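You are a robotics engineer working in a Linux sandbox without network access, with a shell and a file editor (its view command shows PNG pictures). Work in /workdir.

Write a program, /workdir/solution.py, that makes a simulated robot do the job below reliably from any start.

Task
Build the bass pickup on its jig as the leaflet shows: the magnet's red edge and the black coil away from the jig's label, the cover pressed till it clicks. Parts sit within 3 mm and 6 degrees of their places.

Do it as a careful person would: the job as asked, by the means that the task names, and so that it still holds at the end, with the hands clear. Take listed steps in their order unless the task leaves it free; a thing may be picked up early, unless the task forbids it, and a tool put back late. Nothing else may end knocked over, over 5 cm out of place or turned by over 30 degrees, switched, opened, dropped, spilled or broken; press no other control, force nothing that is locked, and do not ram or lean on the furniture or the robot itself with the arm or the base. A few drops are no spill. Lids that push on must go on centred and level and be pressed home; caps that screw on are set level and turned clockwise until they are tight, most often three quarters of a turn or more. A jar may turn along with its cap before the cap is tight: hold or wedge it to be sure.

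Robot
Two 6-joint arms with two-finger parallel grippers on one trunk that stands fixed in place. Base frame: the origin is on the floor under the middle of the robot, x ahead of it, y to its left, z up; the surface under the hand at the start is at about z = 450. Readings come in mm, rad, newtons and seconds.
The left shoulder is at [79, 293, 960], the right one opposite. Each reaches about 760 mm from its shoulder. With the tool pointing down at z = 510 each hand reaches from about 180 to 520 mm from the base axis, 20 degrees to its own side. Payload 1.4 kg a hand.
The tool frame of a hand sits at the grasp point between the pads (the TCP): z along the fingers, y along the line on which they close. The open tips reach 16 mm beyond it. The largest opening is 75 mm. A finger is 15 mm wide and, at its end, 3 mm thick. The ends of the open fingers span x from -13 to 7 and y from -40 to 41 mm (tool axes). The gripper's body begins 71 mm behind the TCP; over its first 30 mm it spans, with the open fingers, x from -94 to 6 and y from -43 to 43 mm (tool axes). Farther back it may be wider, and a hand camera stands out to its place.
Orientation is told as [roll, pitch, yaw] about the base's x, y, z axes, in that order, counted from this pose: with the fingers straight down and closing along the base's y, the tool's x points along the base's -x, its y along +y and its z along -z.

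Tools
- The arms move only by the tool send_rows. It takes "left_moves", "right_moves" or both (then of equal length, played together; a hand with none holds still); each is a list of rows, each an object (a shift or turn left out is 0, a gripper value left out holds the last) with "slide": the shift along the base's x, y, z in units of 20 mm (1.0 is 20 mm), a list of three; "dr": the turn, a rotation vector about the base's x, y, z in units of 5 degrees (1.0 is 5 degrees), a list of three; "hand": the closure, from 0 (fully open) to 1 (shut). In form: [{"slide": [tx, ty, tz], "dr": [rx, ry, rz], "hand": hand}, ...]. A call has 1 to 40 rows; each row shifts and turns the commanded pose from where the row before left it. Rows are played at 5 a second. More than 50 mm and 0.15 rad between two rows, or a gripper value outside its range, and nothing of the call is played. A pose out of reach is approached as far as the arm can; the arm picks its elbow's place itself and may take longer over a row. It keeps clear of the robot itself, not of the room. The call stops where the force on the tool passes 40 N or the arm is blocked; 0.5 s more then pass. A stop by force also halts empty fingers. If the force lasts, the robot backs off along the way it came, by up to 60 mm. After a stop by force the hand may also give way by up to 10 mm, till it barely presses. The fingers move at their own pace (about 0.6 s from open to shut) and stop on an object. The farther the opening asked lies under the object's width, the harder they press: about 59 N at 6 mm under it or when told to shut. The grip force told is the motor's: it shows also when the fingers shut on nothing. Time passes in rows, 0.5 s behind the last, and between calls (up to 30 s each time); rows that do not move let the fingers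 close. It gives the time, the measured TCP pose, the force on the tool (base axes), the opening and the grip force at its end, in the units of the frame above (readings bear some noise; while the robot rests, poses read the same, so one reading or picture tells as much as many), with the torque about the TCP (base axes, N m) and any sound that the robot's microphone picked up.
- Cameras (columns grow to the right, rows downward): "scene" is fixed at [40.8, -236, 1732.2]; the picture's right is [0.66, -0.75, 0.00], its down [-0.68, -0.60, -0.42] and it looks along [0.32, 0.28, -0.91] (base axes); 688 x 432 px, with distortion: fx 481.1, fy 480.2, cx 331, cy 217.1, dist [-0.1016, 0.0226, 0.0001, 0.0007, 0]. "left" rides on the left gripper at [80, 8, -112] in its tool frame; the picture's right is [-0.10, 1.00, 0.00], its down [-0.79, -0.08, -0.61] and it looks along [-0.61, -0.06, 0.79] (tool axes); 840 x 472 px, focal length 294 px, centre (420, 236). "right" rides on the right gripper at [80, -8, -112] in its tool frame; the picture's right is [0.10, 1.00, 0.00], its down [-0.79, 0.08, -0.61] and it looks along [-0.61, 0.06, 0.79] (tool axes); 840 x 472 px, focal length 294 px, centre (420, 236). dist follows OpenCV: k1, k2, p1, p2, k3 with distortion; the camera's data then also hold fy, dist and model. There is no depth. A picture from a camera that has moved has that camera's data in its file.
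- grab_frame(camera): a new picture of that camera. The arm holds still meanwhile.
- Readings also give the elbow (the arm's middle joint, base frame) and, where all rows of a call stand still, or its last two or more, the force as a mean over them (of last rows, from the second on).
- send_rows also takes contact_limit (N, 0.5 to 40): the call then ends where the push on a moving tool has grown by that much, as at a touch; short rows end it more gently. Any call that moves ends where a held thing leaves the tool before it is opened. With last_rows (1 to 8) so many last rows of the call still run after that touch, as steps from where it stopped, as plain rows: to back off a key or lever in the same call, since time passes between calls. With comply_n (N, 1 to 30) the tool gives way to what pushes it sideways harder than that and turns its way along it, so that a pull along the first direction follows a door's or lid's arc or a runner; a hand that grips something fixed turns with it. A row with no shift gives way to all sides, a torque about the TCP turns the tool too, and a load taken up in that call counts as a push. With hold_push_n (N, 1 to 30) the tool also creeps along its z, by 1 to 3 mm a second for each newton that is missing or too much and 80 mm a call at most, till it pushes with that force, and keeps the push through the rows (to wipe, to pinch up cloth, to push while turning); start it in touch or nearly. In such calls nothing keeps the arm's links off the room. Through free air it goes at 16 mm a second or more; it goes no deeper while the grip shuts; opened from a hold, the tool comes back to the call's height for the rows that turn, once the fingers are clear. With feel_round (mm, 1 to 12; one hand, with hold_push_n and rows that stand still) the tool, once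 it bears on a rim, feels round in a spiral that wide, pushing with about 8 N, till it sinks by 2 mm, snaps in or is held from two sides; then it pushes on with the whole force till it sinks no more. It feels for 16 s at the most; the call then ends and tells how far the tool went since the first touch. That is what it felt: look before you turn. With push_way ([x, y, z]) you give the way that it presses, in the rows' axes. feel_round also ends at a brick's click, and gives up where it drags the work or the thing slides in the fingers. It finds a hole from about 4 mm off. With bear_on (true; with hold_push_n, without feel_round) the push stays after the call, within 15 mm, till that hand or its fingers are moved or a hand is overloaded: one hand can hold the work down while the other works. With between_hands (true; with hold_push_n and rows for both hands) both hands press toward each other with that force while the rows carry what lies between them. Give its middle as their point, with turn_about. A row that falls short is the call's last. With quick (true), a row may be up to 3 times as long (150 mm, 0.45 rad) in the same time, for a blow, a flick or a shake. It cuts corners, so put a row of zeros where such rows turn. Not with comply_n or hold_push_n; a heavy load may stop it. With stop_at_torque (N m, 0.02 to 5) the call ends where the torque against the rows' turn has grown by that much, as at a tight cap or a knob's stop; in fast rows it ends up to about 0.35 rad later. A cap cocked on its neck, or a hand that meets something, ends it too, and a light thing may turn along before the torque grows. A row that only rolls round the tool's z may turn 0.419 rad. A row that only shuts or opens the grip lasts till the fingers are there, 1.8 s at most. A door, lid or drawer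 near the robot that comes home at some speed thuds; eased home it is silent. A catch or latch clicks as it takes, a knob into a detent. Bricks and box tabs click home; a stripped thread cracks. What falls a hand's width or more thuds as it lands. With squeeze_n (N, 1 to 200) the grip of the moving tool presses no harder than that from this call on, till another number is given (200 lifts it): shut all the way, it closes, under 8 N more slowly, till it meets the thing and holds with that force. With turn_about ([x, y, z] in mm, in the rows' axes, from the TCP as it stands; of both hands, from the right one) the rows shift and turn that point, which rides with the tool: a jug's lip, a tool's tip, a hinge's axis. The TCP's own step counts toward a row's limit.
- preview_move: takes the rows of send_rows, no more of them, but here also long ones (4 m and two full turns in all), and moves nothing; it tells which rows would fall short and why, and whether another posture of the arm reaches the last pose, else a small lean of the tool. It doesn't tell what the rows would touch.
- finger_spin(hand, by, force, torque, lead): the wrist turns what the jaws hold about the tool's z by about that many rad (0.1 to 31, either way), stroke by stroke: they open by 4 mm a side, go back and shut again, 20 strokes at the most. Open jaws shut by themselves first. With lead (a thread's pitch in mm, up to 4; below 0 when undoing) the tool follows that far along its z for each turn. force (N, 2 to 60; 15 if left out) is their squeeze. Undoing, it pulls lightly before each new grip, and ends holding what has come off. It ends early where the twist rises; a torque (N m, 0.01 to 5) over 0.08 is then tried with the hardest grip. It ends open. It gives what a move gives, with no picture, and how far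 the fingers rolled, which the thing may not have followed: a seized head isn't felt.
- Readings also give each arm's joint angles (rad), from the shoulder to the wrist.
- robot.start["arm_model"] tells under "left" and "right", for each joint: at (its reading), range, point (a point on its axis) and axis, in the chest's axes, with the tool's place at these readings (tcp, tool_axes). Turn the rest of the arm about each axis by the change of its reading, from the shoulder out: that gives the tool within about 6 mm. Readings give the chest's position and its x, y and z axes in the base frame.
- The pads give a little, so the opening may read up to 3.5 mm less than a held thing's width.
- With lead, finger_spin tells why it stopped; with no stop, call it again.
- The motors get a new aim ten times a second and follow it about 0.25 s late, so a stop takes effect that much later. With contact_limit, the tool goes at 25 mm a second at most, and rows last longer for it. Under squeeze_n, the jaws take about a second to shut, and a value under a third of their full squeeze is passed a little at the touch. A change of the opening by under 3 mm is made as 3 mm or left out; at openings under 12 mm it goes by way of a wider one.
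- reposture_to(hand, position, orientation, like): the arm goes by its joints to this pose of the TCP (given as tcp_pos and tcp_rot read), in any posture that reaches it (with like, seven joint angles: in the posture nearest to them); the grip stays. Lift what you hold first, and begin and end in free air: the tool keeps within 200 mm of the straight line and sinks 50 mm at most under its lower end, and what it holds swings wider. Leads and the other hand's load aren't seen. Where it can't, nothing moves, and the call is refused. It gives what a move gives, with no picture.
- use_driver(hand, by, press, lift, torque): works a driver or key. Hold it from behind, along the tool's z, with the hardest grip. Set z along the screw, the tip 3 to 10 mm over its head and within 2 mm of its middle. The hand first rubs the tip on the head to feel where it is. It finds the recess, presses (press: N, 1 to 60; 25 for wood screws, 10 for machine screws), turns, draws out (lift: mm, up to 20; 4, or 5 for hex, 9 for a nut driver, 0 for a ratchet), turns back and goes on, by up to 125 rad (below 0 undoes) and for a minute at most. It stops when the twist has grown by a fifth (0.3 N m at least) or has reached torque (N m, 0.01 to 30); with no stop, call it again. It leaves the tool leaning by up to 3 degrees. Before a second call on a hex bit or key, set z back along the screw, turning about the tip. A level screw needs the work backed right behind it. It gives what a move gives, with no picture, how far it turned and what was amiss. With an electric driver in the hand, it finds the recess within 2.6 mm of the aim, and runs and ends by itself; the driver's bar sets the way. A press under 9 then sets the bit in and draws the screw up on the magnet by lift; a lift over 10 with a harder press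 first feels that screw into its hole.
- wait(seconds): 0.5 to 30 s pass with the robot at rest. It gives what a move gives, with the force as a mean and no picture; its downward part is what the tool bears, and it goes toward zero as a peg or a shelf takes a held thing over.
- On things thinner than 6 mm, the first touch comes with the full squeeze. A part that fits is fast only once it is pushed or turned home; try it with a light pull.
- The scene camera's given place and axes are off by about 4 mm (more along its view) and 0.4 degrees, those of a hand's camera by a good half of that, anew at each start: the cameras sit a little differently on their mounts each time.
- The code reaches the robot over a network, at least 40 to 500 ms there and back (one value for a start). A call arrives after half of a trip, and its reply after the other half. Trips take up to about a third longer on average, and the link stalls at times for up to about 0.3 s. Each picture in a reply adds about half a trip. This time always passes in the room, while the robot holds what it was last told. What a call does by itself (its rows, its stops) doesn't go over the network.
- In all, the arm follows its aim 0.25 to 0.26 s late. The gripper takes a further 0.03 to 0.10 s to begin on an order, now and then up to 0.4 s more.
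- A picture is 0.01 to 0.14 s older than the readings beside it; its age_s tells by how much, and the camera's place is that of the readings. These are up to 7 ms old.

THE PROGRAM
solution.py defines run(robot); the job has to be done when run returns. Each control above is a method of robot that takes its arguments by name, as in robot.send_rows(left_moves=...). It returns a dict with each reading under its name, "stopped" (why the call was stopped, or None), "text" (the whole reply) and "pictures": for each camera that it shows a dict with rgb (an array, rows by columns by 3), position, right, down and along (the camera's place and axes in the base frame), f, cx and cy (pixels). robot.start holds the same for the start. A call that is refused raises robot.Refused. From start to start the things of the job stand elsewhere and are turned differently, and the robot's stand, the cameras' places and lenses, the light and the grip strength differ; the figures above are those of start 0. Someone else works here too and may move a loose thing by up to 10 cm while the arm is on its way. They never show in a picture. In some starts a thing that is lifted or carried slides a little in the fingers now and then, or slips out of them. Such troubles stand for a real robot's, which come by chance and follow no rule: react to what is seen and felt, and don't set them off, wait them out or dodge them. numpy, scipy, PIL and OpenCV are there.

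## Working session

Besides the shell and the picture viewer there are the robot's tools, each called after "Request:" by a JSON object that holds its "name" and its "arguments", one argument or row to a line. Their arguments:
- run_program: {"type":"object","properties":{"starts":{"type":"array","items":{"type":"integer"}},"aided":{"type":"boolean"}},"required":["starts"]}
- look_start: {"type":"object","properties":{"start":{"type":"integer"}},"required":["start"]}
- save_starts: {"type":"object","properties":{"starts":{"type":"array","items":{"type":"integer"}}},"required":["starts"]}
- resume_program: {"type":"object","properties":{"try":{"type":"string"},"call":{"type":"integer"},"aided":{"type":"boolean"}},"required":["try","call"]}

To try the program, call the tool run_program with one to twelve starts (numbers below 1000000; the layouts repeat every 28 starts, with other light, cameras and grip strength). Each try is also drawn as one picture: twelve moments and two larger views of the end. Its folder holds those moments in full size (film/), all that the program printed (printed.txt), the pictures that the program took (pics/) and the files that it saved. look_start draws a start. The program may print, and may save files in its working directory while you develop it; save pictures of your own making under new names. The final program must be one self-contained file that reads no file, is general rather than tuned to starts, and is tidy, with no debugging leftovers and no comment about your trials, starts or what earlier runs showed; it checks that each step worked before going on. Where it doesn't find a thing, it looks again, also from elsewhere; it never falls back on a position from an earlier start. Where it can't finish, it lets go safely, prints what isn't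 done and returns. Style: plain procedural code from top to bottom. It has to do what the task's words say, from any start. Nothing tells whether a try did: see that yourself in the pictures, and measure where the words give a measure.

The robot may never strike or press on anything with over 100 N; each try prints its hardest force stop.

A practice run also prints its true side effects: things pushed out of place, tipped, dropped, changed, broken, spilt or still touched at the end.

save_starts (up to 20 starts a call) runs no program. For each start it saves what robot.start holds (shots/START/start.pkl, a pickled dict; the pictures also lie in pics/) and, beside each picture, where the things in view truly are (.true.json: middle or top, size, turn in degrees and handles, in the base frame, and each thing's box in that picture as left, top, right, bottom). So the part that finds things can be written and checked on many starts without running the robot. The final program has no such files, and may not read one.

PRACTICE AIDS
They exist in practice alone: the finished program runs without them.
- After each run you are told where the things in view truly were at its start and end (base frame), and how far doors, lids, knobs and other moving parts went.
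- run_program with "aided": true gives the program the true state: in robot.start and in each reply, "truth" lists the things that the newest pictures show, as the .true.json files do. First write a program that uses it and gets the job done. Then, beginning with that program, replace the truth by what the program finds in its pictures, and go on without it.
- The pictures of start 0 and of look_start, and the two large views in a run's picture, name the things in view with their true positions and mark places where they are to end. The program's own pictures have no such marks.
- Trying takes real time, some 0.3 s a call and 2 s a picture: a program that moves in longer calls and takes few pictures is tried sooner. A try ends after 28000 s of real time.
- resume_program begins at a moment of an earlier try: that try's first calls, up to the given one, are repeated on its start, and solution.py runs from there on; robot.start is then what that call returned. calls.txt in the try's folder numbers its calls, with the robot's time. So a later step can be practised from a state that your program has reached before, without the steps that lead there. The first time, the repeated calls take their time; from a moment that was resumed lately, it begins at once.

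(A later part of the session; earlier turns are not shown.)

View /workdir/tmp/a.png

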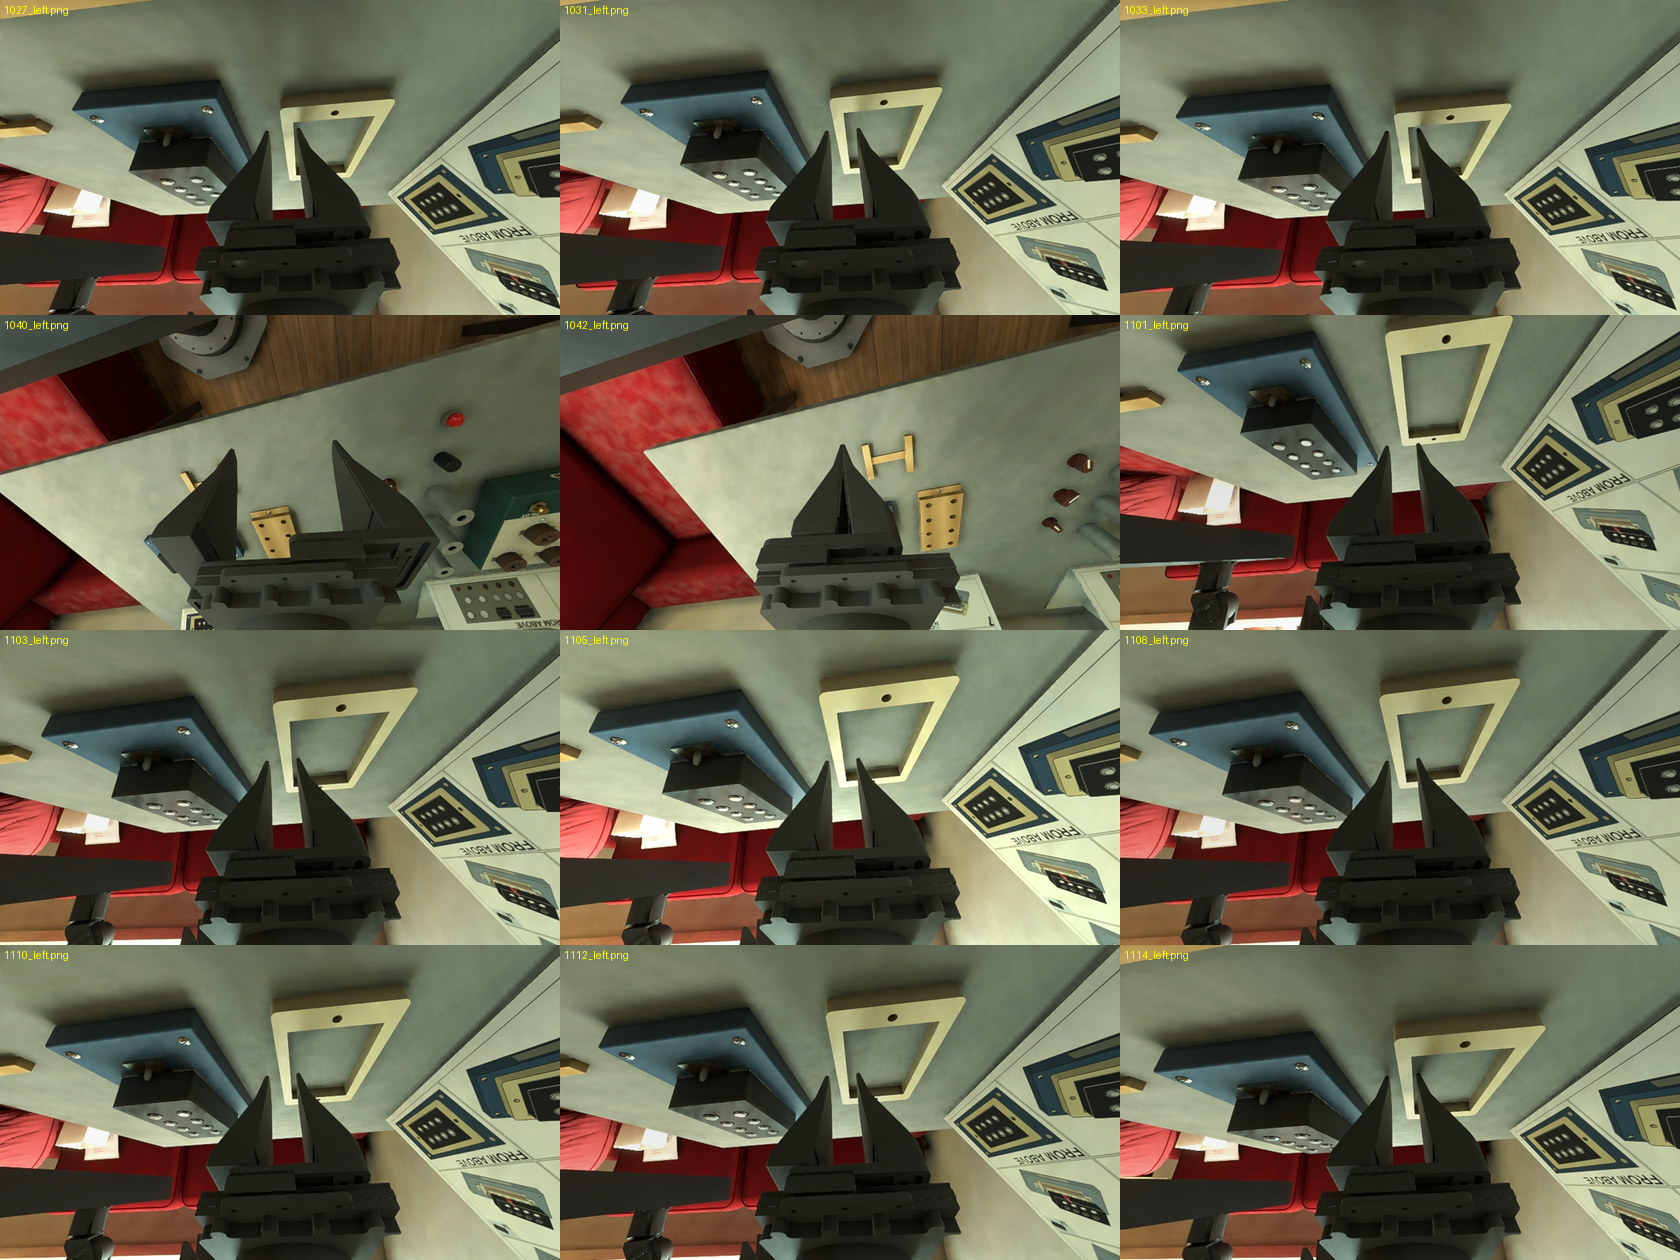

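View /workdir/tmp/b.png

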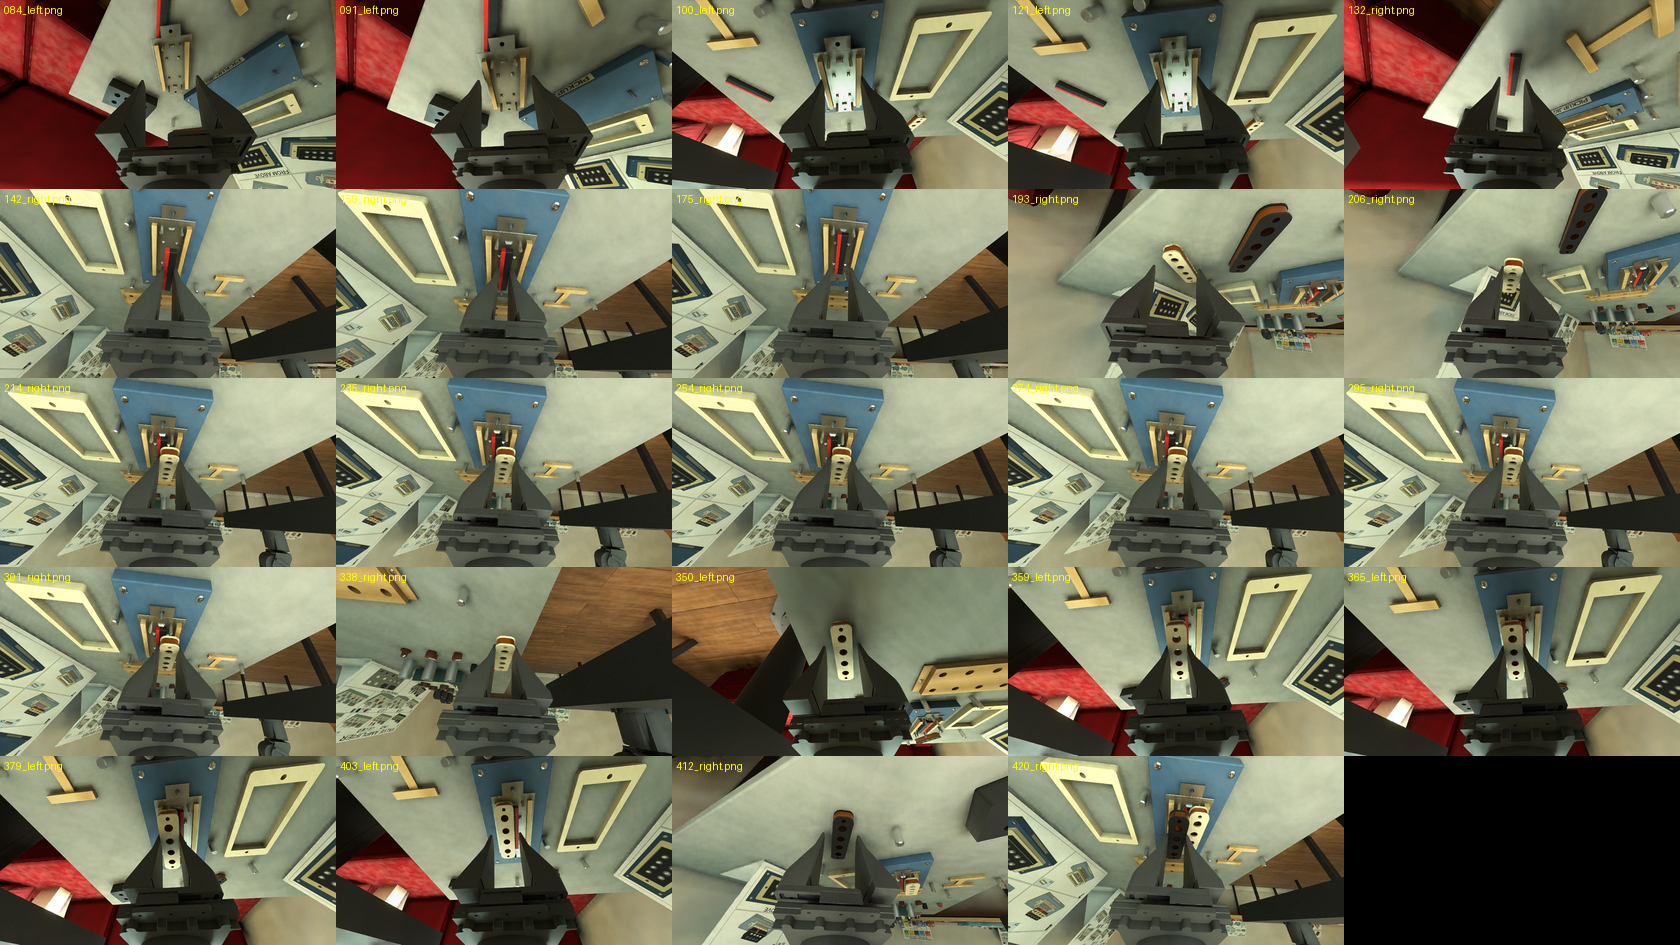

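View /workdir/tmp/c.png

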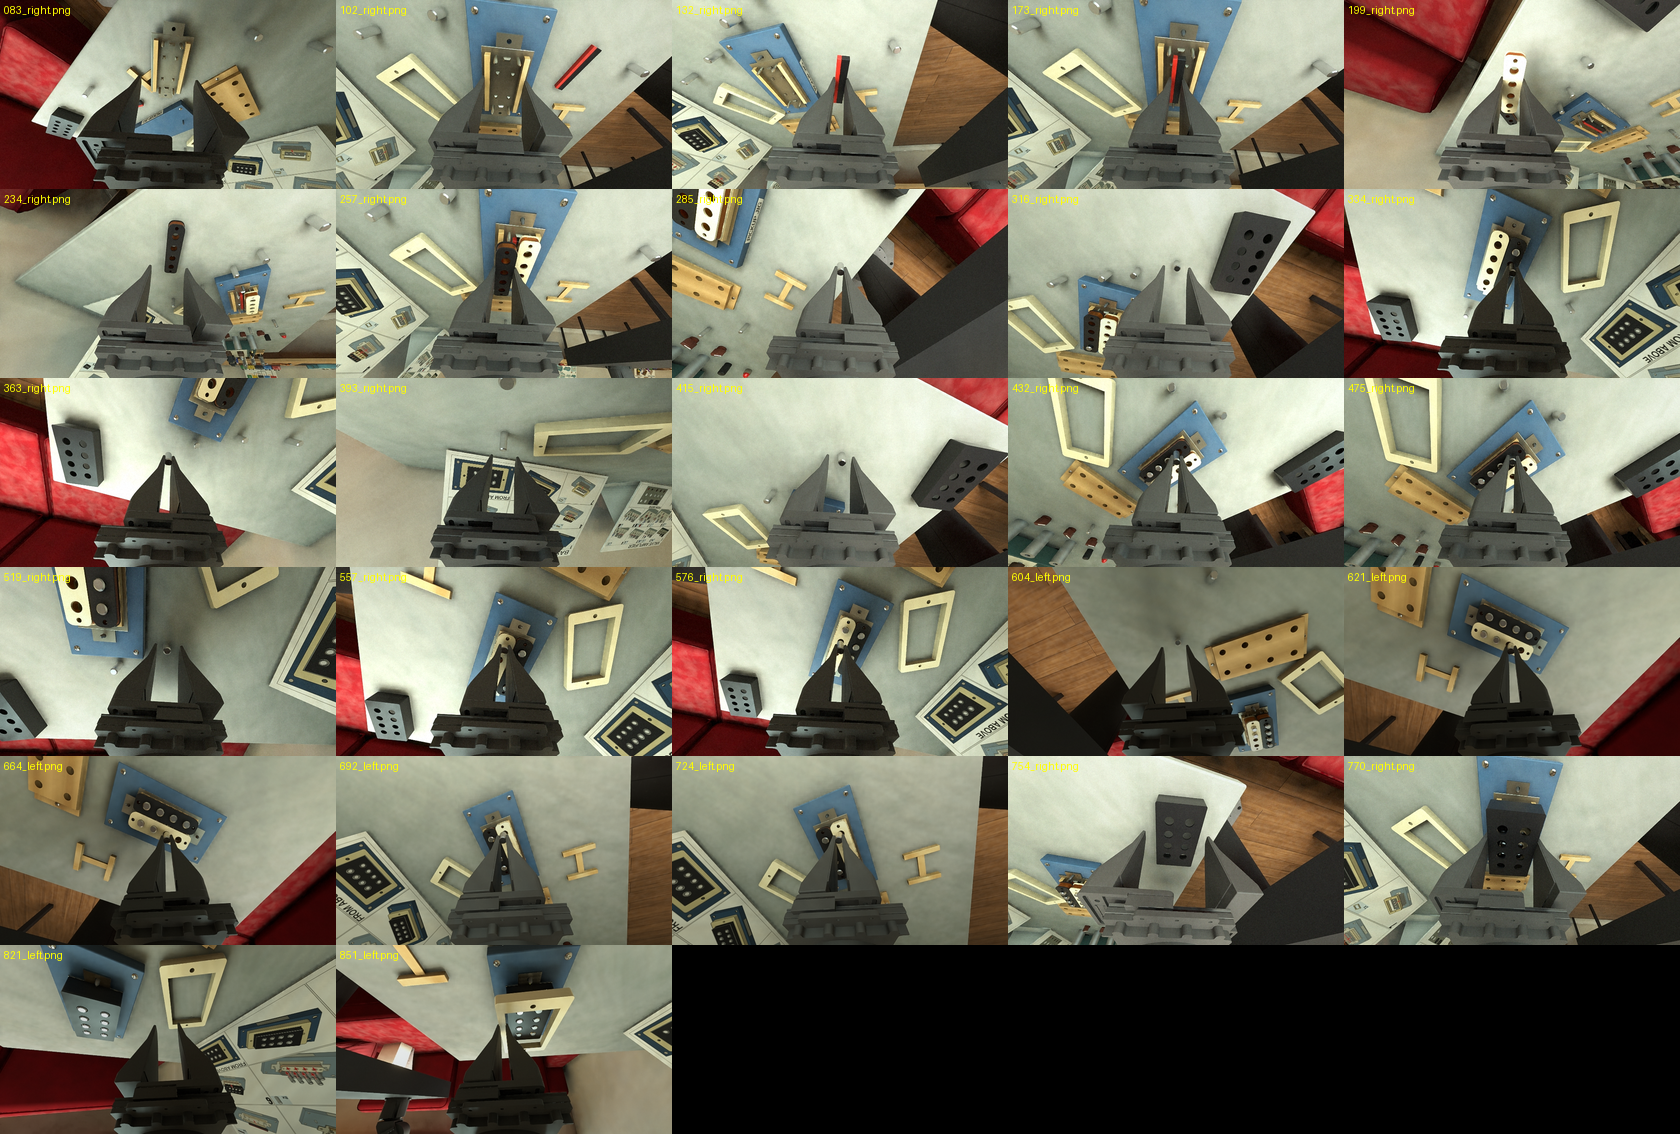

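```bash
cd /workdir && grep -n "^def " solution.py | sed -n '95,175p' | tr '\n' ' ' | cut -c1-5000; echo; grep -n "^def line_up" -A62 solution.py
```

```text
1087:def find_red_edge(views, thing): 1096:def like_steel(views, pose, heights, darkest): 1103:def shows_copper(view, pose): 1108:def find_at_place(views, step): 1131:def find_leaflet(mosaic): 1146:def known_edges(view): 1156:def without_known_edges(views): 1162:def stray_edges(view): 1169:def support_height(spots): 1180:def fit_pole(views, spot, fallen): 1209:def stray_votes(views, height): 1218:def open_ground(): 1224:def standing_votes(views, cells): 1242:def best_cells(votes, least, count): 1247:def loose_poles(): 1251:def note_poles(fits, least, wanted): 1261:def find_poles(views, wanted): 1275:def map_bench(views): 1283:def check_coils(views): 1291:def find_everything(views): 1328:def gripper_points(): 1343:def gripper_at(tools, openings): 1348:def clearance(tools, openings, but=None): 1364:def body_cost(points): 1370:def reach_cost(hand, tools): 1380:def pose_cost(hand, tools, openings, but=None): 1392:def lean_of(tools): 1396:def lean_cost(tools): 1401:def aiming_cost(tools): 1407:def grasps_of(kind): 1420:def has_fallen(thing): 1424:def grasps_for(thing): 1433:def same_turns(kind): 1438:def same_poses(thing): 1449:def is_on_edge(thing): 1453:def free_spots(thing): 1469:def places_for(step): 1474:def placing_cost(hand, thing, step, grasps, widths): 1480:def stopovers(thing, step): 1504:def within_reach(hand, tool, opening=None): 1519:def choose_grasp(thing, step): 1553:def spots_for(hand, step): 1562:def choose_place(hand, step): 1589:def lowest_point(hand, tool): 1597:def raised(hand, tool): 1602:def swing_to(hand, pose, opening=None): 1616:def park(hand): 1620:def use(hand): 1627:def take_view(hand): 1633:def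 survey(): 1645:def near_things(view): 1650:def fit_held(view): 1671:def look(hand, sought=None, scope=1.0): 1694:def still_there(hand, thing, scope=1.0): 1698:def gone(hand, thing): 1703:def holding(hand): 1715:def hover_over(hand, pose, height): 1724:def line_up(hand, base, offset, hover, tolerance, slack): 1757:def pick(thing, plan): 1784:def height_over(hand, base, offset): 1789:def tool_for(base, offset, height): 1793:def lower_on(hand, base, offset, step): 1801:def hook_on(hand, base, offset, step): 1828:def enter(hand, base, offset, step): 1837:def let_go(hand, pose): 1853:def place(hand, offset, step): 1870:def set_down(hand, spots): 1889:def push_home(thing, force): 1919:def parts_for(step): 1923:def nearest_place(thing, step): 1930:def on_guides(thing, step): 1935:def seated(thing, step): 1948:def inspect(hand, thing): 1956:def fetch(step): 1969:def bring(step): 1986:def build_in(step): 2008:def recover(): 2015:def run(robot): 

1724:def line_up(hand, base, offset, hover, tolerance, slack):
1725-    """Looks and nudges until the work frame hovers so high over a pose, on the line that the shoulder takes to it.
1726-
1727-    The pose is an offset from a base thing. The tolerance holds across that line, the slack along it; both
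1728-    are eased from look to look. Tells whether they were met.
1729-    """
1730-    held = JOB["held"]
1731-    span = 20 if not held else held["shape"]["size"][0] * (held["kind"] != "pole")
1732-    blocked = 0
1733-    for count in range(24):
1734-        if held:
1735-            look(hand)
1736-        if blocked > 2 or (not holding(hand) if held else gone(hand, base)):
1737-            return False
1738-        goal, here = base["pose"] @ offset, work_pose(hand)
1739-        turn = Rotation.from_matrix(goal[:3, :3] @ here[:3, :3].T).as_rotvec()
1740-        effects = joint_effects(hand, true_joints(hand)) * [1, 1, 1, span] * STEERED[:, None]
1741-        change = np.linalg.lstsq(effects.T, np.r_[(goal - here)[:3, 3], span * turn[2]], rcond=None)[0]
1742-        across = change[3:] @ effects[3:]
1743-        across -= effects[1] * across[2] / effects[1, 2]
1744-        miss, high, ease = norm(across[:2]) + abs(across[3]), (here - goal)[2, 3] - hover, 1.06 ** count
1745-        if miss > 9 or norm(turn[:2]) > rad(3.5) * ease:
1746-            hover_over(hand, goal, hover)
1747-        elif abs(high) > slack * ease + blocked:
1748-            blocked += not dip(hand, high - np.sign(high)) and high > 0
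1749-        elif miss > tolerance * ease:
1750-            needed = abs(change) * norm(effects, axis=1) > 0.35 * tolerance * ease
1751-            nudge(hand, np.clip(change, -0.012, 0.012) * needed * WRIST)
1752-        else:
1753-            return True
1754-    return False
1755-
1756-
1757-def pick(thing, plan):
1758-    """Looks at the thing, straddles it, looks again and grips it. Tells whether it is held."""
1759-    hand, approach = plan["hand"], plan["approach"]
1760-    thing["pose"] = plan["pose"]
1761-    settle(thing)
1762-    use(hand)
1763-    if not swing_to(hand, raised(hand, thing["pose"] @ approach), plan["opening"]):
1764-        return False
1765-    if not still_there(hand, thing):
1766-        return False
1767-    top = carry(thing["pose"], box_corners(thing["shape"]["boxes"]).reshape(-1, 3))[:, 2].max()
1768-    for height, tolerance, slack in ((top + 5 - lowest_point(hand, thing["pose"] @ approach), plan["gap"] / 3, 3.5),
1769-                                     (0, 1.2, 2.2 if thing["freedom"] is STANDING else 1.4)):
1770-        tool = shift(z=height) @ thing["pose"] @ approach
1771-        slide_to(hand, tool)
1772-        if not line_up(hand, thing, inv(thing["pose"]) @ tool @ work_frame(), 0, tolerance, slack):
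1773-            return False
1774-    off = pose_twist(inv(work_pose(hand)) @ thing["pose"] @ approach @ work_frame())
1775-    grip = work_frame() @ twist_pose(off * [1, 0, 1, 0, 1, 0]) @ inv(plan["grasp"] @ work_frame())
1776-    set_fingers(hand, 0)
1777-    thing.update({"grip": grip, "first grip": grip, "width": plan["width"], "hand": hand, "home": thing["pose"]})
1778-    JOB["held"] = thing
1779-    if holding(hand):
1780-        slide_to(hand, raised(hand, tool_pose(hand)), 6)
1781-    return holding(hand)
1782-
1783-
1784-def height_over(hand, base, offset):
1785-    """How high the held thing's underside is over its place."""
1786-    return (inv(base["pose"] @ offset) @ work_pose(hand))[2, 3]
```

Request:
{"name": "run_program", "arguments": {
  "starts": [212,213,214,215,216,217,218,219,220,221,222,223]
}}

```text
start 212: the program ran to its end; ended at 1364 s after 884 calls; force stops 0; side effects: none; picture: runs/041_start212/film.png
truly, at the start (base frame, mm): base plate middle [305.0, 63.0, 757.0], turned -87.0 degrees; bar magnet middle [635.0, -60.0, 744.0], turned -94.0 degrees; black coil middle [332.0, -227.0, 746.0], turned -154.0 degrees; cream coil middle [429.0, -217.0, 746.0], turned 83.0 degrees; pole piece middle [469.0, 56.0, 752.0], turned 145.0 degrees; pole piece middle [370.0, 73.0, 752.0], turned 2.0 degrees; pole piece middle [456.0, 234.0, 752.0], turned 149.0 degrees; pole piece middle [645.0, 11.0, 752.0], turned -76.0 degrees; pole piece middle [330.0, 201.0, 752.0], turned -126.0 degrees; pole piece middle [494.0, -256.0, 752.0], turned -168.0 degrees; pole piece middle [352.0, 106.0, 745.0], turned 92.0 degrees; pole piece middle [303.0, 215.0, 752.0], turned -89.0 degrees; mounting ring middle [541.0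, 8.0, 745.0], turned -101.0 degrees; pickup cover middle [278.0, -125.0, 751.0], turned 142.0 degrees; pointer knob middle [362.0, 327.0, 749.0], turned -70.0 degrees; pointer knob middle [428.0, 327.0, 749.0], turned -125.0 degrees
truly, at the end (base frame, mm): cream coil middle [411.0, -36.0, 772.0], turned 90.0 degrees; pole piece middle [436.0, -45.0, 771.0], turned -76.0 degrees; pole piece middle [411.0, -45.0, 771.0], turned -174.0 degrees; pole piece middle [435.0, -26.0, 771.0], turned -57.0 degrees; pole piece middle [435.0, -7.0, 771.0], turned 123.0 degrees; pole piece middle [411.0, -7.0, 771.0], turned 22.0 degrees; pole piece middle [411.0, -26.0, 771.0], turned -136.0 degrees; pole piece middle [411.0, -65.0, 771.0], turned 30.0 degrees; pole piece middle [435.0, -64.0, 771.0], turned -85.0 degrees; mounting ring middle [423.0, -35.0, 764.0], turned -90.0 degrees; pickup cover middle [424.0, -36.0, 770.0], turned -90.0 degrees; fuse cap middle [333.0, 400.0, 753.0], turned -90.0 degrees; pilot lens middle [273.0, 400.0, 750.0], turned -90.0 degrees; valve shield middle [398.0, 400.0, 769.0], turned -90.0 degrees; pointer knob middle [362.0, 327.0, 749.0], turned -70.0 degrees; valve shield middle [464.0, 400.0, 769.0], turned -90.0 degrees

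start 213: the program ran to its end; ended at 1218 s after 684 calls; force stops 0; side effects: none; picture: runs/041_start213/film.png
truly, at the start (base frame, mm): base plate middle [302.0, 245.0, 749.0], turned 61.0 degrees; bar magnet middle [485.0, -172.0, 744.0], turned 84.0 degrees; black coil middle [267.0, -189.0, 746.0], turned 150.0 degrees; cream coil middle [373.0, -153.0, 746.0], turned -8.0 degrees; pole piece middle [345.0, 110.0, 752.0], turned 19.0 degrees; pole piece middle [250.0, 80.0, 752.0], turned 77.0 degrees; pole piece middle [512.0, -78.0, 752.0], turned -38.0 degrees; pole piece middle [602.0, 185.0, 752.0], turned 154.0 degrees; pole piece middle [252.0, -22.0, 752.0], turned 177.0 degrees; pole piece middle [542.0, -51.0, 752.0], turned 111.0 degrees; pole piece middle [388.0, 312.0, 752.0], turned -103.0 degrees; pole piece middle [459.0, 259.0, 752.0], turned 12.0 degrees; mounting ring middle [547.0, 19.0, 745.0], turned 8.0 degrees; pickup cover middle [327.0, -2.0, 751.0], turned -62.0 degrees; pointer knob middle [362.0, 377.0, 749.0], turned -70.0 degrees; pointer knob middle [428.0, 377.0, 749.0], turned -125.0 degrees
truly, at the end (base frame, mm): pole piece middle [434.0, -13.0, 771.0], turned -163.0 degrees; pole piece middle [411.0, 25.0, 771.0], turned 106.0 degrees; pole piece middle [410.0, 44.0, 771.0], turned -18.0 degrees; pole piece middle [435.0, 5.0, 771.0], turned 108.0 degrees; pole piece middle [435.0, 43.0, 771.0], turned 13.0 degrees; pole piece middle [411.0, 5.0, 771.0], turned 139.0 degrees; pole piece middle [410.0, -14.0, 771.0], turned 35.0 degrees; pole piece middle [434.0, 25.0, 771.0], turned 165.0 degrees; mounting ring middle [423.0, 15.0, 764.0], turned -90.0 degrees; pickup cover middle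 [423.0, 15.0, 770.0], turned -90.0 degrees; valve shield middle [398.0, 450.0, 769.0], turned -90.0 degrees; pointer knob middle [362.0, 377.0, 749.0], turned -70.0 degrees; valve shield middle [464.0, 450.0, 769.0], turned -90.0 degrees; pointer knob middle [428.0, 377.0, 749.0], turned -125.0 degrees; pointer knob middle [494.0, 376.0, 749.0], turned -50.0 degrees; valve shield middle [530.0, 450.0, 769.0], turned -90.0 degrees

start 214: the program ran to its end; ended at 1195 s after 668 calls; force stops 0; side effects: none; picture: runs/041_start214/film.png
truly, at the start (base frame, mm): base plate middle [339.0, 155.0, 749.0], turned 91.0 degrees; bar magnet middle [429.0, -294.0, 744.0], turned -145.0 degrees; black coil middle [552.0, -245.0, 746.0], turned 159.0 degrees; cream coil middle [349.0, -108.0, 746.0], turned 66.0 degrees; pole piece middle [609.0, -49.0, 752.0], turned -177.0 degrees; pole piece middle [280.0, -116.0, 752.0], turned 1.0 degrees; pole piece middle [582.0, -167.0, 752.0], turned 11.0 degrees; pole piece middle [567.0, 48.0, 752.0], turned -81.0 degrees; pole piece middle [630.0, -131.0, 752.0], turned -21.0 degrees; pole piece middle [426.0, -212.0, 752.0], turned -169.0 degrees; pole piece middle [458.0, -233.0, 752.0], turned 128.0 degrees; pole piece middle [442.0, -175.0, 752.0], turned -23.0 degrees; mounting ring middle [542.0, -77.0, 745.0], turned -91.0 degrees; pickup cover middle [285.0, -250.0, 751.0], turned -47.0 degrees; pointer knob middle [362.0, 277.0, 749.0], turned -70.0 degrees; pointer knob middle [428.0, 277.0, 749.0], turned -125.0 degrees
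truly, at the end (base frame, mm): base plate middle [422.0, -86.0, 765.0], turned 90.0 degrees; black coil middle [434.0, -86.0, 772.0], turned -90.0 degrees; cream coil middle [411.0, -86.0, 772.0], turned 90.0 degrees; pole piece middle [411.0, -76.0, 771.0], turned -176.0 degrees; pole piece middle [435.0, -114.0, 771.0], turned 2.0 degrees; pole piece middle [411.0, -95.0, 771.0], turned -126.0 degrees; pole piece middle [434.0, -57.0, 771.0], turned 41.0 degrees; pole piece middle [411.0, -114.0, 771.0], turned 5.0 degrees; pole piece middle [434.0, -95.0, 771.0], turned 23.0 degrees; pole piece middle [434.0, -76.0, 771.0], turned 140.0 degrees; pole piece middle [411.0, -57.0, 771.0], turned -157.0 degrees; mounting ring middle [423.0, -85.0, 764.0], turned -90.0 degrees; pickup cover middle [422.0, -86.0, 770.0], turned 90.0 degrees; pilot lens middle [273.0, 350.0, 750.0], turned -90.0 degrees; fuse cap middle [333.0, 350.0, 753.0], turned -90.0 degrees; valve shield middle [398.0, 350.0, 769.0], turned -90.0 degrees

start 215: the program ran to its end; ended at 1111 s after 627 calls; force stops 0; side effects: none; picture: runs/041_start215/film.png
truly, at the start (base frame, mm): base plate middle [232.0, 85.0, 757.0], turned 80.0 degrees; bar magnet middle [241.0, -225.0, 744.0], turned 107.0 degrees; black coil middle [336.0, -169.0, 746.0], turned 85.0 degrees; cream coil middle [460.0, -184.0, 746.0], turned -4.0 degrees; pole piece middle [424.0, -15.0, 752.0], turned -100.0 degrees; pole piece middle [293.0, 62.0, 752.0], turned -56.0 degrees; pole piece middle [327.0, 186.0, 752.0], turned -43.0 degrees; pole piece middle [572.0, -75.0, 752.0], turned -80.0 degrees; pole piece middle [395.0, 240.0, 752.0], turned -11.0 degrees; pole piece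 middle [310.0, -48.0, 752.0], turned 173.0 degrees; pole piece middle [554.0, 106.0, 752.0], turned -28.0 degrees; pole piece middle [383.0, -130.0, 752.0], turned 9.0 degrees; mounting ring middle [500.0, -79.0, 745.0], turned -96.0 degrees; pickup cover middle [222.0, -61.0, 751.0], turned -62.0 degrees; pointer knob middle [312.0, 327.0, 749.0], turned -70.0 degrees; pointer knob middle [378.0, 327.0, 749.0], turned -125.0 degrees
truly, at the end (base frame, mm): base plate middle [373.0, -35.0, 765.0], turned 90.0 degrees; black coil middle [384.0, -35.0, 772.0], turned 90.0 degrees; cream coil middle [360.0, -35.0, 772.0], turned 90.0 degrees; pole piece middle [385.0, -64.0, 771.0], turned -42.0 degrees; pole piece middle [385.0, -26.0, 771.0], turned 125.0 degrees; pole piece middle [360.0, -64.0, 771.0], turned -87.0 degrees; pole piece middle [385.0, -45.0, 771.0], turned -77.0 degrees; pole piece middle [361.0, -45.0, 771.0], turned 126.0 degrees; pole piece middle [361.0, -26.0, 771.0], turned -48.0 degrees; pole piece middle [360.0, -7.0, 771.0], turned -28.0 degrees; pole piece middle [384.0, -7.0, 771.0], turned 55.0 degrees; mounting ring middle [373.0, -36.0, 764.0], turned -90.0 degrees; pickup cover middle [373.0, -35.0, 770.0], turned 90.0 degrees; valve shield middle [348.0, 400.0, 769.0], turned -90.0 degrees; fuse cap middle [283.0, 400.0, 753.0], turned -90.0 degrees; pilot lens middle [223.0, 400.0, 750.0], turned -90.0 degrees

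start 216: the program ran to its end; ended at 1715 s after 846 calls; force stops 0; side effects: none; picture: runs/041_start216/film.png
truly, at the start (base frame, mm): base plate middle [371.0, 164.0, 749.0], turned -89.0 degrees; bar magnet middle [384.0, -68.0, 744.0], turned -4.0 degrees; black coil middle [639.0, -215.0, 746.0], turned 18.0 degrees; cream coil middle [528.0, -238.0, 746.0], turned -157.0 degrees; pole piece middle [417.0, -102.0, 752.0], turned -150.0 degrees; pole piece middle [433.0, -176.0, 752.0], turned -85.0 degrees; pole piece middle [575.0, 104.0, 756.0], turned -143.0 degrees; pole piece middle [470.0, -176.0, 752.0], turned 48.0 degrees; pole piece middle [326.0, -89.0, 752.0], turned -169.0 degrees; pole piece middle [301.0, -48.0, 752.0], turned 76.0 degrees; pole piece middle [287.0, 80.0, 752.0], turned 107.0 degrees; pole piece middle [521.0, 171.0, 752.0], turned 80.0 degrees; mounting ring middle [597.0, -54.0, 745.0], turned -40.0 degrees; pickup cover middle [328.0, -210.0, 751.0], turned 168.0 degrees; pointer knob middle [412.0, 276.0, 749.0], turned -70.0 degrees; pointer knob middle [478.0, 277.0, 749.0], turned -125.0 degrees
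truly, at the end (base frame, mm): base plate middle [473.0, -85.0, 765.0], turned -90.0 degrees; black coil middle [484.0, -85.0, 772.0], turned 90.0 degrees; cream coil middle [461.0, -85.0, 772.0], turned -90.0 degrees; pole piece middle [460.0, -94.0, 771.0], turned -30.0 degrees; pole piece middle [484.0, -114.0, 771.0], turned 129.0 degrees; pole piece middle [460.0, -113.0, 771.0], turned 63.0 degrees; pole piece middle [485.0, -95.0, 771.0], turned 63.0 degrees; pole piece middle [485.0, -75.0, 771.0], turned 161.0 degrees; pole piece middle [461.0, -75.0, 771.0], turned -135.0 degrees; pole piece middle [461.0, -56.0, 771.0], turned -89.0 degrees; pole piece middle [485.0, -57.0, 771.0], turned 67.0 degrees; mounting ring middle [473.0, -85.0, 764.0], turned 90.0 degrees; pickup cover middle [473.0, -85.0, 770.0], turned -90.0 degrees; pilot lens middle [323.0, 350.0, 750.0], turned -90.0 degrees; fuse cap middle [383.0, 350.0, 753.0], turned -90.0 degrees; valve shield middle [448.0, 350.0, 769.0], turned -90.0 degrees

start 217: the program ran to its end; ended at 1401 s after 754 calls; force stops 0; side effects: none; picture: runs/041_start217/film.png
truly, at the start (base frame, mm): base plate middle [277.0, 21.0, 749.0], turned -90.0 degrees; bar magnet middle [441.0, -160.0, 744.0], turned -109.0 degrees; black coil middle [585.0, -187.0, 746.0], turned 157.0 degrees; cream coil middle [499.0, -197.0, 746.0], turned -88.0 degrees; pole piece middle [641.0, -91.0, 752.0], turned 154.0 degrees; pole piece middle [357.0, 72.0, 749.0], turned 4.0 degrees; pole piece middle [467.0, 220.0, 752.0], turned 38.0 degrees; pole piece middle [598.0, 37.0, 752.0], turned 46.0 degrees; pole piece middle [517.0, 206.0, 752.0], turned 172.0 degrees; pole piece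 middle [341.0, -63.0, 752.0], turned 180.0 degrees; pole piece middle [394.0, 275.0, 752.0], turned -156.0 degrees; pole piece middle [388.0, 53.0, 752.0], turned -139.0 degrees; mounting ring middle [563.0, -58.0, 745.0], turned -89.0 degrees; pickup cover middle [346.0, -152.0, 751.0], turned -168.0 degrees; pointer knob middle [412.0, 326.0, 749.0], turned -70.0 degrees; pilot lens middle [323.0, 400.0, 750.0], turned -90.0 degrees
truly, at the end (base frame, mm): base plate middle [472.0, -35.0, 765.0], turned -90.0 degrees; black coil middle [484.0, -35.0, 772.0], turned -90.0 degrees; cream coil middle [461.0, -34.0, 772.0], turned 90.0 degrees; pole piece middle [485.0, -63.0, 771.0], turned 168.0 degrees; pole piece middle [460.0, -63.0, 771.0], turned -175.0 degrees; pole piece middle [460.0, -25.0, 771.0], turned -11.0 degrees; pole piece middle [484.0, -44.0, 771.0], turned 1.0 degrees; pole piece middle [460.0, -6.0, 771.0], turned -71.0 degrees; pole piece middle [484.0, -6.0, 771.0], turned 149.0 degrees; pole piece middle [460.0, -44.0, 771.0], turned 10.0 degrees; pole piece middle [484.0, -25.0, 771.0], turned -4.0 degrees; mounting ring middle [472.0, -35.0, 764.0], turned -90.0 degrees; pickup cover middle [472.0, -35.0, 770.0], turned -90.0 degrees; fuse cap middle [383.0, 400.0, 753.0], turned -90.0 degrees; valve shield middle [448.0, 400.0, 769.0], turned -90.0 degrees; valve shield middle [514.0, 400.0, 769.0], turned -90.0 degrees

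start 218: the program ran to its end; ended at 1442 s after 841 calls; force stops 0; side effects: none; picture: runs/041_start218/film.png
truly, at the start (base frame, mm): base plate middle [325.0, 76.0, 755.0], turned 69.0 degrees; bar magnet middle [319.0, -296.0, 744.0], turned 78.0 degrees; black coil middle [478.0, -258.0, 746.0], turned 67.0 degrees; cream coil middle [306.0, -78.0, 746.0], turned -92.0 degrees; pole piece middle [298.0, -174.0, 752.0], turned 27.0 degrees; pole piece middle [514.0, 154.0, 752.0], turned -51.0 degrees; pole piece middle [656.0, 109.0, 752.0], turned -131.0 degrees; pole piece middle [604.0, 92.0, 752.0], turned 141.0 degrees; pole piece middle [640.0, -107.0, 752.0], turned -103.0 degrees; pole piece middle [412.0, 128.0, 752.0], turned 0.0 degrees; pole piece middle [335.0, -189.0, 752.0], turned 95.0 degrees; pole piece middle [574.0, 178.0, 752.0], turned -135.0 degrees; mounting ring middle [562.0, -89.0, 745.0], turned -95.0 degrees; pickup cover middle [396.0, -107.0, 751.0], turned 93.0 degrees; pointer knob middle [412.0, 276.0, 749.0], turned -70.0 degrees; pilot lens middle [323.0, 350.0, 750.0], turned -90.0 degrees
truly, at the end (base frame, mm): base plate middle [473.0, -85.0, 765.0], turned 90.0 degrees; pole piece middle [460.0, -113.0, 771.0], turned 55.0 degrees; pole piece middle [484.0, -94.0, 771.0], turned 56.0 degrees; pole piece middle [460.0, -56.0, 771.0], turned -130.0 degrees; pole piece middle [485.0, -112.0, 771.0], turned 109.0 degrees; pole piece middle [484.0, -56.0, 771.0], turned 136.0 degrees; pole piece middle [460.0, -75.0, 771.0], turned 118.0 degrees; pole piece middle [484.0, -75.0, 771.0], turned 77.0 degrees; pole piece middle [460.0, -94.0, 771.0], turned -47.0 degrees; mounting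 ring middle [473.0, -85.0, 764.0], turned -90.0 degrees; pickup cover middle [473.0, -85.0, 770.0], turned 90.0 degrees; valve shield middle [514.0, 350.0, 769.0], turned -90.0 degrees; pointer knob middle [478.0, 277.0, 749.0], turned -125.0 degrees; amplifier chassis middle [518.0, 575.0, 794.0], turned -90.0 degrees; valve shield middle [580.0, 350.0, 769.0], turned -90.0 degrees; pointer knob middle [544.0, 276.0, 749.0], turned -50.0 degrees

start 219: the program ran to its end; ended at 1638 s after 981 calls; force stops 0; side effects: none; picture: runs/041_start219/film.png
truly, at the start (base frame, mm): base plate middle [344.0, 271.0, 749.0], turned 172.0 degrees; bar magnet middle [691.0, -209.0, 744.0], turned 34.0 degrees; black coil middle [572.0, -169.0, 746.0], turned 59.0 degrees; cream coil middle [335.0, -120.0, 746.0], turned -12.0 degrees; pole piece middle [555.0, 117.0, 752.0], turned -85.0 degrees; pole piece middle [512.0, -92.0, 752.0], turned -59.0 degrees; pole piece middle [398.0, -7.0, 752.0], turned 122.0 degrees; pole piece middle [394.0, 49.0, 752.0], turned 179.0 degrees; pole piece middle [369.0, 166.0, 752.0], turned 82.0 degrees; pole piece middle [261.0, 68.0, 752.0], turned 154.0 degrees; pole piece middle [433.0, -137.0, 752.0], turned 144.0 degrees; pole piece middle [523.0, 247.0, 752.0], turned -60.0 degrees; mounting ring middle [615.0, -2.0, 745.0], turned 69.0 degrees; pickup cover middle [312.0, -18.0, 751.0], turned 108.0 degrees; pointer knob middle [412.0, 376.0, 749.0], turned -70.0 degrees; pointer knob middle [478.0, 377.0, 749.0], turned -125.0 degrees
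truly, at the end (base frame, mm): base plate middle [473.0, 15.0, 765.0], turned 90.0 degrees; black coil middle [485.0, 16.0, 772.0], turned 91.0 degrees; cream coil middle [461.0, 16.0, 772.0], turned -89.0 degrees; pole piece middle [461.0, 7.0, 771.0], turned 51.0 degrees; pole piece middle [461.0, 26.0, 771.0], turned -59.0 degrees; pole piece middle [461.0, 45.0, 771.0], turned 123.0 degrees; pole piece middle [462.0, -13.0, 771.0], turned -25.0 degrees; pole piece middle [485.0, 25.0, 771.0], turned 96.0 degrees; pole piece middle [485.0, 7.0, 771.0], turned -160.0 degrees; pole piece middle [485.0, -13.0, 771.0], turned -44.0 degrees; pole piece middle [485.0, 45.0, 771.0], turned 121.0 degrees; mounting ring middle [473.0, 15.0, 764.0], turned 90.0 degrees; pickup cover middle [473.0, 15.0, 770.0], turned 91.0 degrees; fuse cap middle [383.0, 450.0, 753.0], turned -90.0 degrees; valve shield middle [448.0, 450.0, 769.0], turned -90.0 degrees; pointer knob middle [412.0, 376.0, 749.0], turned -70.0 degrees

start 220: the program ran to its end; ended at 1729 s after 1012 calls; force stops 0; side effects: none; picture: runs/041_start220/film.png
truly, at the start (base frame, mm): base plate middle [389.0, 327.0, 749.0], turned 165.0 degrees; bar magnet middle [382.0, -105.0, 744.0], turned 88.0 degrees; cream coil middle [489.0, -118.0, 746.0], turned -116.0 degrees; pole piece middle [408.0, 88.0, 752.0], turned 177.0 degrees; pole piece middle [325.0, 143.0, 752.0], turned 89.0 degrees; pole piece middle [528.0, 290.0, 752.0], turned 81.0 degrees; pole piece middle [509.0, 156.0, 752.0], turned 137.0 degrees; pole piece middle [552.0, 337.0, 752.0], turned -13.0 degrees; pole piece middle [348.0, 76.0, 752.0], turned 69.0 degrees; pole piece middle [678.0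, 288.0, 752.0], turned -166.0 degrees; pole piece middle [659.0, 331.0, 752.0], turned -172.0 degrees; mounting ring middle [634.0, 110.0, 745.0], turned -82.0 degrees; pickup cover middle [397.0, -1.0, 751.0], turned -19.0 degrees; pointer knob middle [462.0, 426.0, 749.0], turned -70.0 degrees; pilot lens middle [373.0, 500.0, 750.0], turned -90.0 degrees; fuse cap middle [433.0, 500.0, 753.0], turned -90.0 degrees
truly, at the end (base frame, mm): black coil middle [536.0, 65.0, 772.0], turned -90.0 degrees; cream coil middle [512.0, 65.0, 772.0], turned -90.0 degrees; pole piece middle [536.0, 94.0, 771.0], turned -17.0 degrees; pole piece middle [511.0, 75.0, 771.0], turned 36.0 degrees; pole piece middle [536.0, 56.0, 771.0], turned -85.0 degrees; pole piece middle [536.0, 37.0, 771.0], turned -23.0 degrees; pole piece middle [536.0, 75.0, 771.0], turned -107.0 degrees; pole piece middle [511.0, 56.0, 771.0], turned 135.0 degrees; pole piece middle [511.0, 37.0, 771.0], turned 115.0 degrees; mounting ring middle [523.0, 65.0, 764.0], turned -90.0 degrees; pickup cover middle [524.0, 65.0, 770.0], turned -90.0 degrees; pilot lens middle [373.0, 500.0, 750.0], turned -90.0 degrees; fuse cap middle [433.0, 500.0, 753.0], turned -90.0 degrees; pointer knob middle [462.0, 426.0, 749.0], turned -70.0 degrees; valve shield middle [498.0, 500.0, 769.0], turned -90.0 degrees; pointer knob middle [528.0, 427.0, 749.0], turned -125.0 degrees

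start 221: the program ran to its end; ended at 1142 s after 613 calls; force stops 0; side effects: none; picture: runs/041_start221/film.png
truly, at the start (base frame, mm): base plate middle [243.0, 105.0, 757.0], turned -90.0 degrees; bar magnet middle [287.0, -172.0, 744.0], turned 68.0 degrees; black coil middle [536.0, -144.0, 746.0], turned 118.0 degrees; cream coil middle [391.0, -163.0, 746.0], turned 102.0 degrees; pole piece middle [244.0, 12.0, 752.0], turned 11.0 degrees; pole piece middle [222.0, 241.0, 752.0], turned 89.0 degrees; pole piece middle [519.0, 114.0, 752.0], turned 52.0 degrees; pole piece middle [191.0, 129.0, 752.0], turned -69.0 degrees; pole piece middle [504.0, 142.0, 752.0], turned 19.0 degrees; pole piece middle [352.0, 257.0, 752.0], turned -93.0 degrees; pole piece middle [230.0, -158.0, 752.0], turned 132.0 degrees; pole piece middle [520.0, 237.0, 752.0], turned 130.0 degrees; mounting ring middle [470.0, 7.0, 745.0], turned -102.0 degrees; pickup cover middle [295.0, -70.0, 751.0], turned -91.0 degrees; pointer knob middle [312.0, 377.0, 749.0], turned -70.0 degrees; pointer knob middle [378.0, 377.0, 749.0], turned -125.0 degrees
truly, at the end (base frame, mm): black coil middle [385.0, 15.0, 772.0], turned 90.0 degrees; cream coil middle [361.0, 15.0, 772.0], turned 90.0 degrees; pole piece middle [360.0, 24.0, 771.0], turned -135.0 degrees; pole piece middle [384.0, -13.0, 771.0], turned 167.0 degrees; pole piece middle [360.0, 6.0, 771.0], turned -143.0 degrees; pole piece middle [360.0, -13.0, 771.0], turned 133.0 degrees; pole piece middle [385.0, 5.0, 771.0], turned 167.0 degrees; pole piece middle [385.0, 24.0, 771.0], turned 53.0 degrees; pole piece middle [384.0, 43.0, 771.0], turned -125.0 degrees; pole piece middle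 [360.0, 43.0, 771.0], turned -99.0 degrees; mounting ring middle [373.0, 15.0, 764.0], turned -90.0 degrees; pickup cover middle [372.0, 14.0, 770.0], turned -90.0 degrees; valve shield middle [348.0, 450.0, 769.0], turned -90.0 degrees; fuse cap middle [283.0, 450.0, 753.0], turned -90.0 degrees; pilot lens middle [223.0, 450.0, 750.0], turned -90.0 degrees; pointer knob middle [312.0, 377.0, 749.0], turned -70.0 degrees

start 222: the program ran to its end; ended at 1238 s after 703 calls; force stops 0; side effects: none; picture: runs/041_start222/film.png
truly, at the start (base frame, mm): base plate middle [530.0, 300.0, 749.0], turned 8.0 degrees; bar magnet middle [318.0, -202.0, 744.0], turned 33.0 degrees; black coil middle [627.0, -181.0, 746.0], turned -36.0 degrees; cream coil middle [494.0, -155.0, 746.0], turned -97.0 degrees; pole piece middle [446.0, -154.0, 752.0], turned 109.0 degrees; pole piece middle [490.0, 241.0, 752.0], turned -72.0 degrees; pole piece middle [421.0, 21.0, 752.0], turned -120.0 degrees; pole piece middle [643.0, -46.0, 752.0], turned 53.0 degrees; pole piece middle [371.0, 41.0, 752.0], turned -140.0 degrees; pole piece middle [610.0, 181.0, 752.0], turned 171.0 degrees; pole piece middle [627.0, 156.0, 752.0], turned 1.0 degrees; pole piece middle [553.0, -186.0, 752.0], turned -14.0 degrees; mounting ring middle [576.0, 34.0, 745.0], turned -88.0 degrees; pickup cover middle [325.0, -96.0, 751.0], turned -154.0 degrees; pointer knob middle [412.0, 376.0, 749.0], turned -70.0 degrees; pointer knob middle [478.0, 377.0, 749.0], turned -125.0 degrees
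truly, at the end (base frame, mm): pole piece middle [461.0, -13.0, 771.0], turned -55.0 degrees; pole piece middle [485.0, 6.0, 771.0], turned 106.0 degrees; pole piece middle [486.0, 25.0, 771.0], turned 179.0 degrees; pole piece middle [486.0, 43.0, 771.0], turned -126.0 degrees; pole piece middle [461.0, 5.0, 771.0], turned 70.0 degrees; pole piece middle [485.0, -14.0, 771.0], turned -82.0 degrees; pole piece middle [461.0, 24.0, 771.0], turned -30.0 degrees; pole piece middle [462.0, 44.0, 771.0], turned 13.0 degrees; mounting ring middle [474.0, 15.0, 764.0], turned -90.0 degrees; pickup cover middle [474.0, 15.0, 770.0], turned 90.0 degrees; pilot lens middle [323.0, 450.0, 750.0], turned -90.0 degrees; fuse cap middle [383.0, 450.0, 753.0], turned -90.0 degrees; valve shield middle [448.0, 450.0, 769.0], turned -90.0 degrees; pointer knob middle [412.0, 376.0, 749.0], turned -70.0 degrees; pointer knob middle [478.0, 377.0, 749.0], turned -125.0 degrees; valve shield middle [514.0, 450.0, 769.0], turned -90.0 degrees

start 223: the program ran to its end; ended at 1343 s after 619 calls; force stops 0; side effects: none; picture: runs/041_start223/film.png
truly, at the start (base frame, mm): base plate middle [293.0, 105.0, 757.0], turned -90.0 degrees; bar magnet middle [322.0, -162.0, 744.0], turned 21.0 degrees; black coil middle [536.0, -210.0, 746.0], turned 5.0 degrees; cream coil middle [428.0, -163.0, 746.0], turned 27.0 degrees; pole piece middle [238.0, 197.0, 752.0], turned -34.0 degrees; pole piece middle [420.0, 110.0, 752.0], turned -120.0 degrees; pole piece middle [580.0, 47.0, 752.0], turned -49.0 degrees; pole piece middle [211.0, -10.0, 752.0], turned -20.0 degrees; pole piece middle [323.0, 282.0, 752.0], turned -60.0 degrees; pole piece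 middle [432.0, 254.0, 752.0], turned 8.0 degrees; pole piece middle [232.0, 35.0, 752.0], turned -100.0 degrees; pole piece middle [492.0, 56.0, 752.0], turned -143.0 degrees; mounting ring middle [515.0, -41.0, 745.0], turned 95.0 degrees; pickup cover middle [301.0, -35.0, 751.0], turned 5.0 degrees; pointer knob middle [362.0, 377.0, 749.0], turned -70.0 degrees; pointer knob middle [428.0, 377.0, 749.0], turned -125.0 degrees
truly, at the end (base frame, mm): base plate middle [423.0, 15.0, 765.0], turned -90.0 degrees; black coil middle [435.0, 16.0, 772.0], turned 90.0 degrees; cream coil middle [411.0, 16.0, 772.0], turned 90.0 degrees; pole piece middle [411.0, 44.0, 771.0], turned 52.0 degrees; pole piece middle [435.0, 44.0, 771.0], turned 28.0 degrees; pole piece middle [435.0, 25.0, 771.0], turned -34.0 degrees; pole piece middle [435.0, 6.0, 771.0], turned -50.0 degrees; pole piece middle [435.0, -13.0, 771.0], turned 75.0 degrees; pole piece middle [411.0, -13.0, 771.0], turned -11.0 degrees; pole piece middle [411.0, 25.0, 771.0], turned -54.0 degrees; pole piece middle [411.0, 6.0, 771.0], turned -162.0 degrees; mounting ring middle [422.0, 15.0, 764.0], turned 90.0 degrees; pickup cover middle [423.0, 15.0, 770.0], turned 90.0 degrees; valve shield middle [398.0, 450.0, 769.0], turned -90.0 degrees; pointer knob middle [428.0, 377.0, 749.0], turned -125.0 degrees; valve shield middle [464.0, 450.0, 769.0], turned -90.0 degrees
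```

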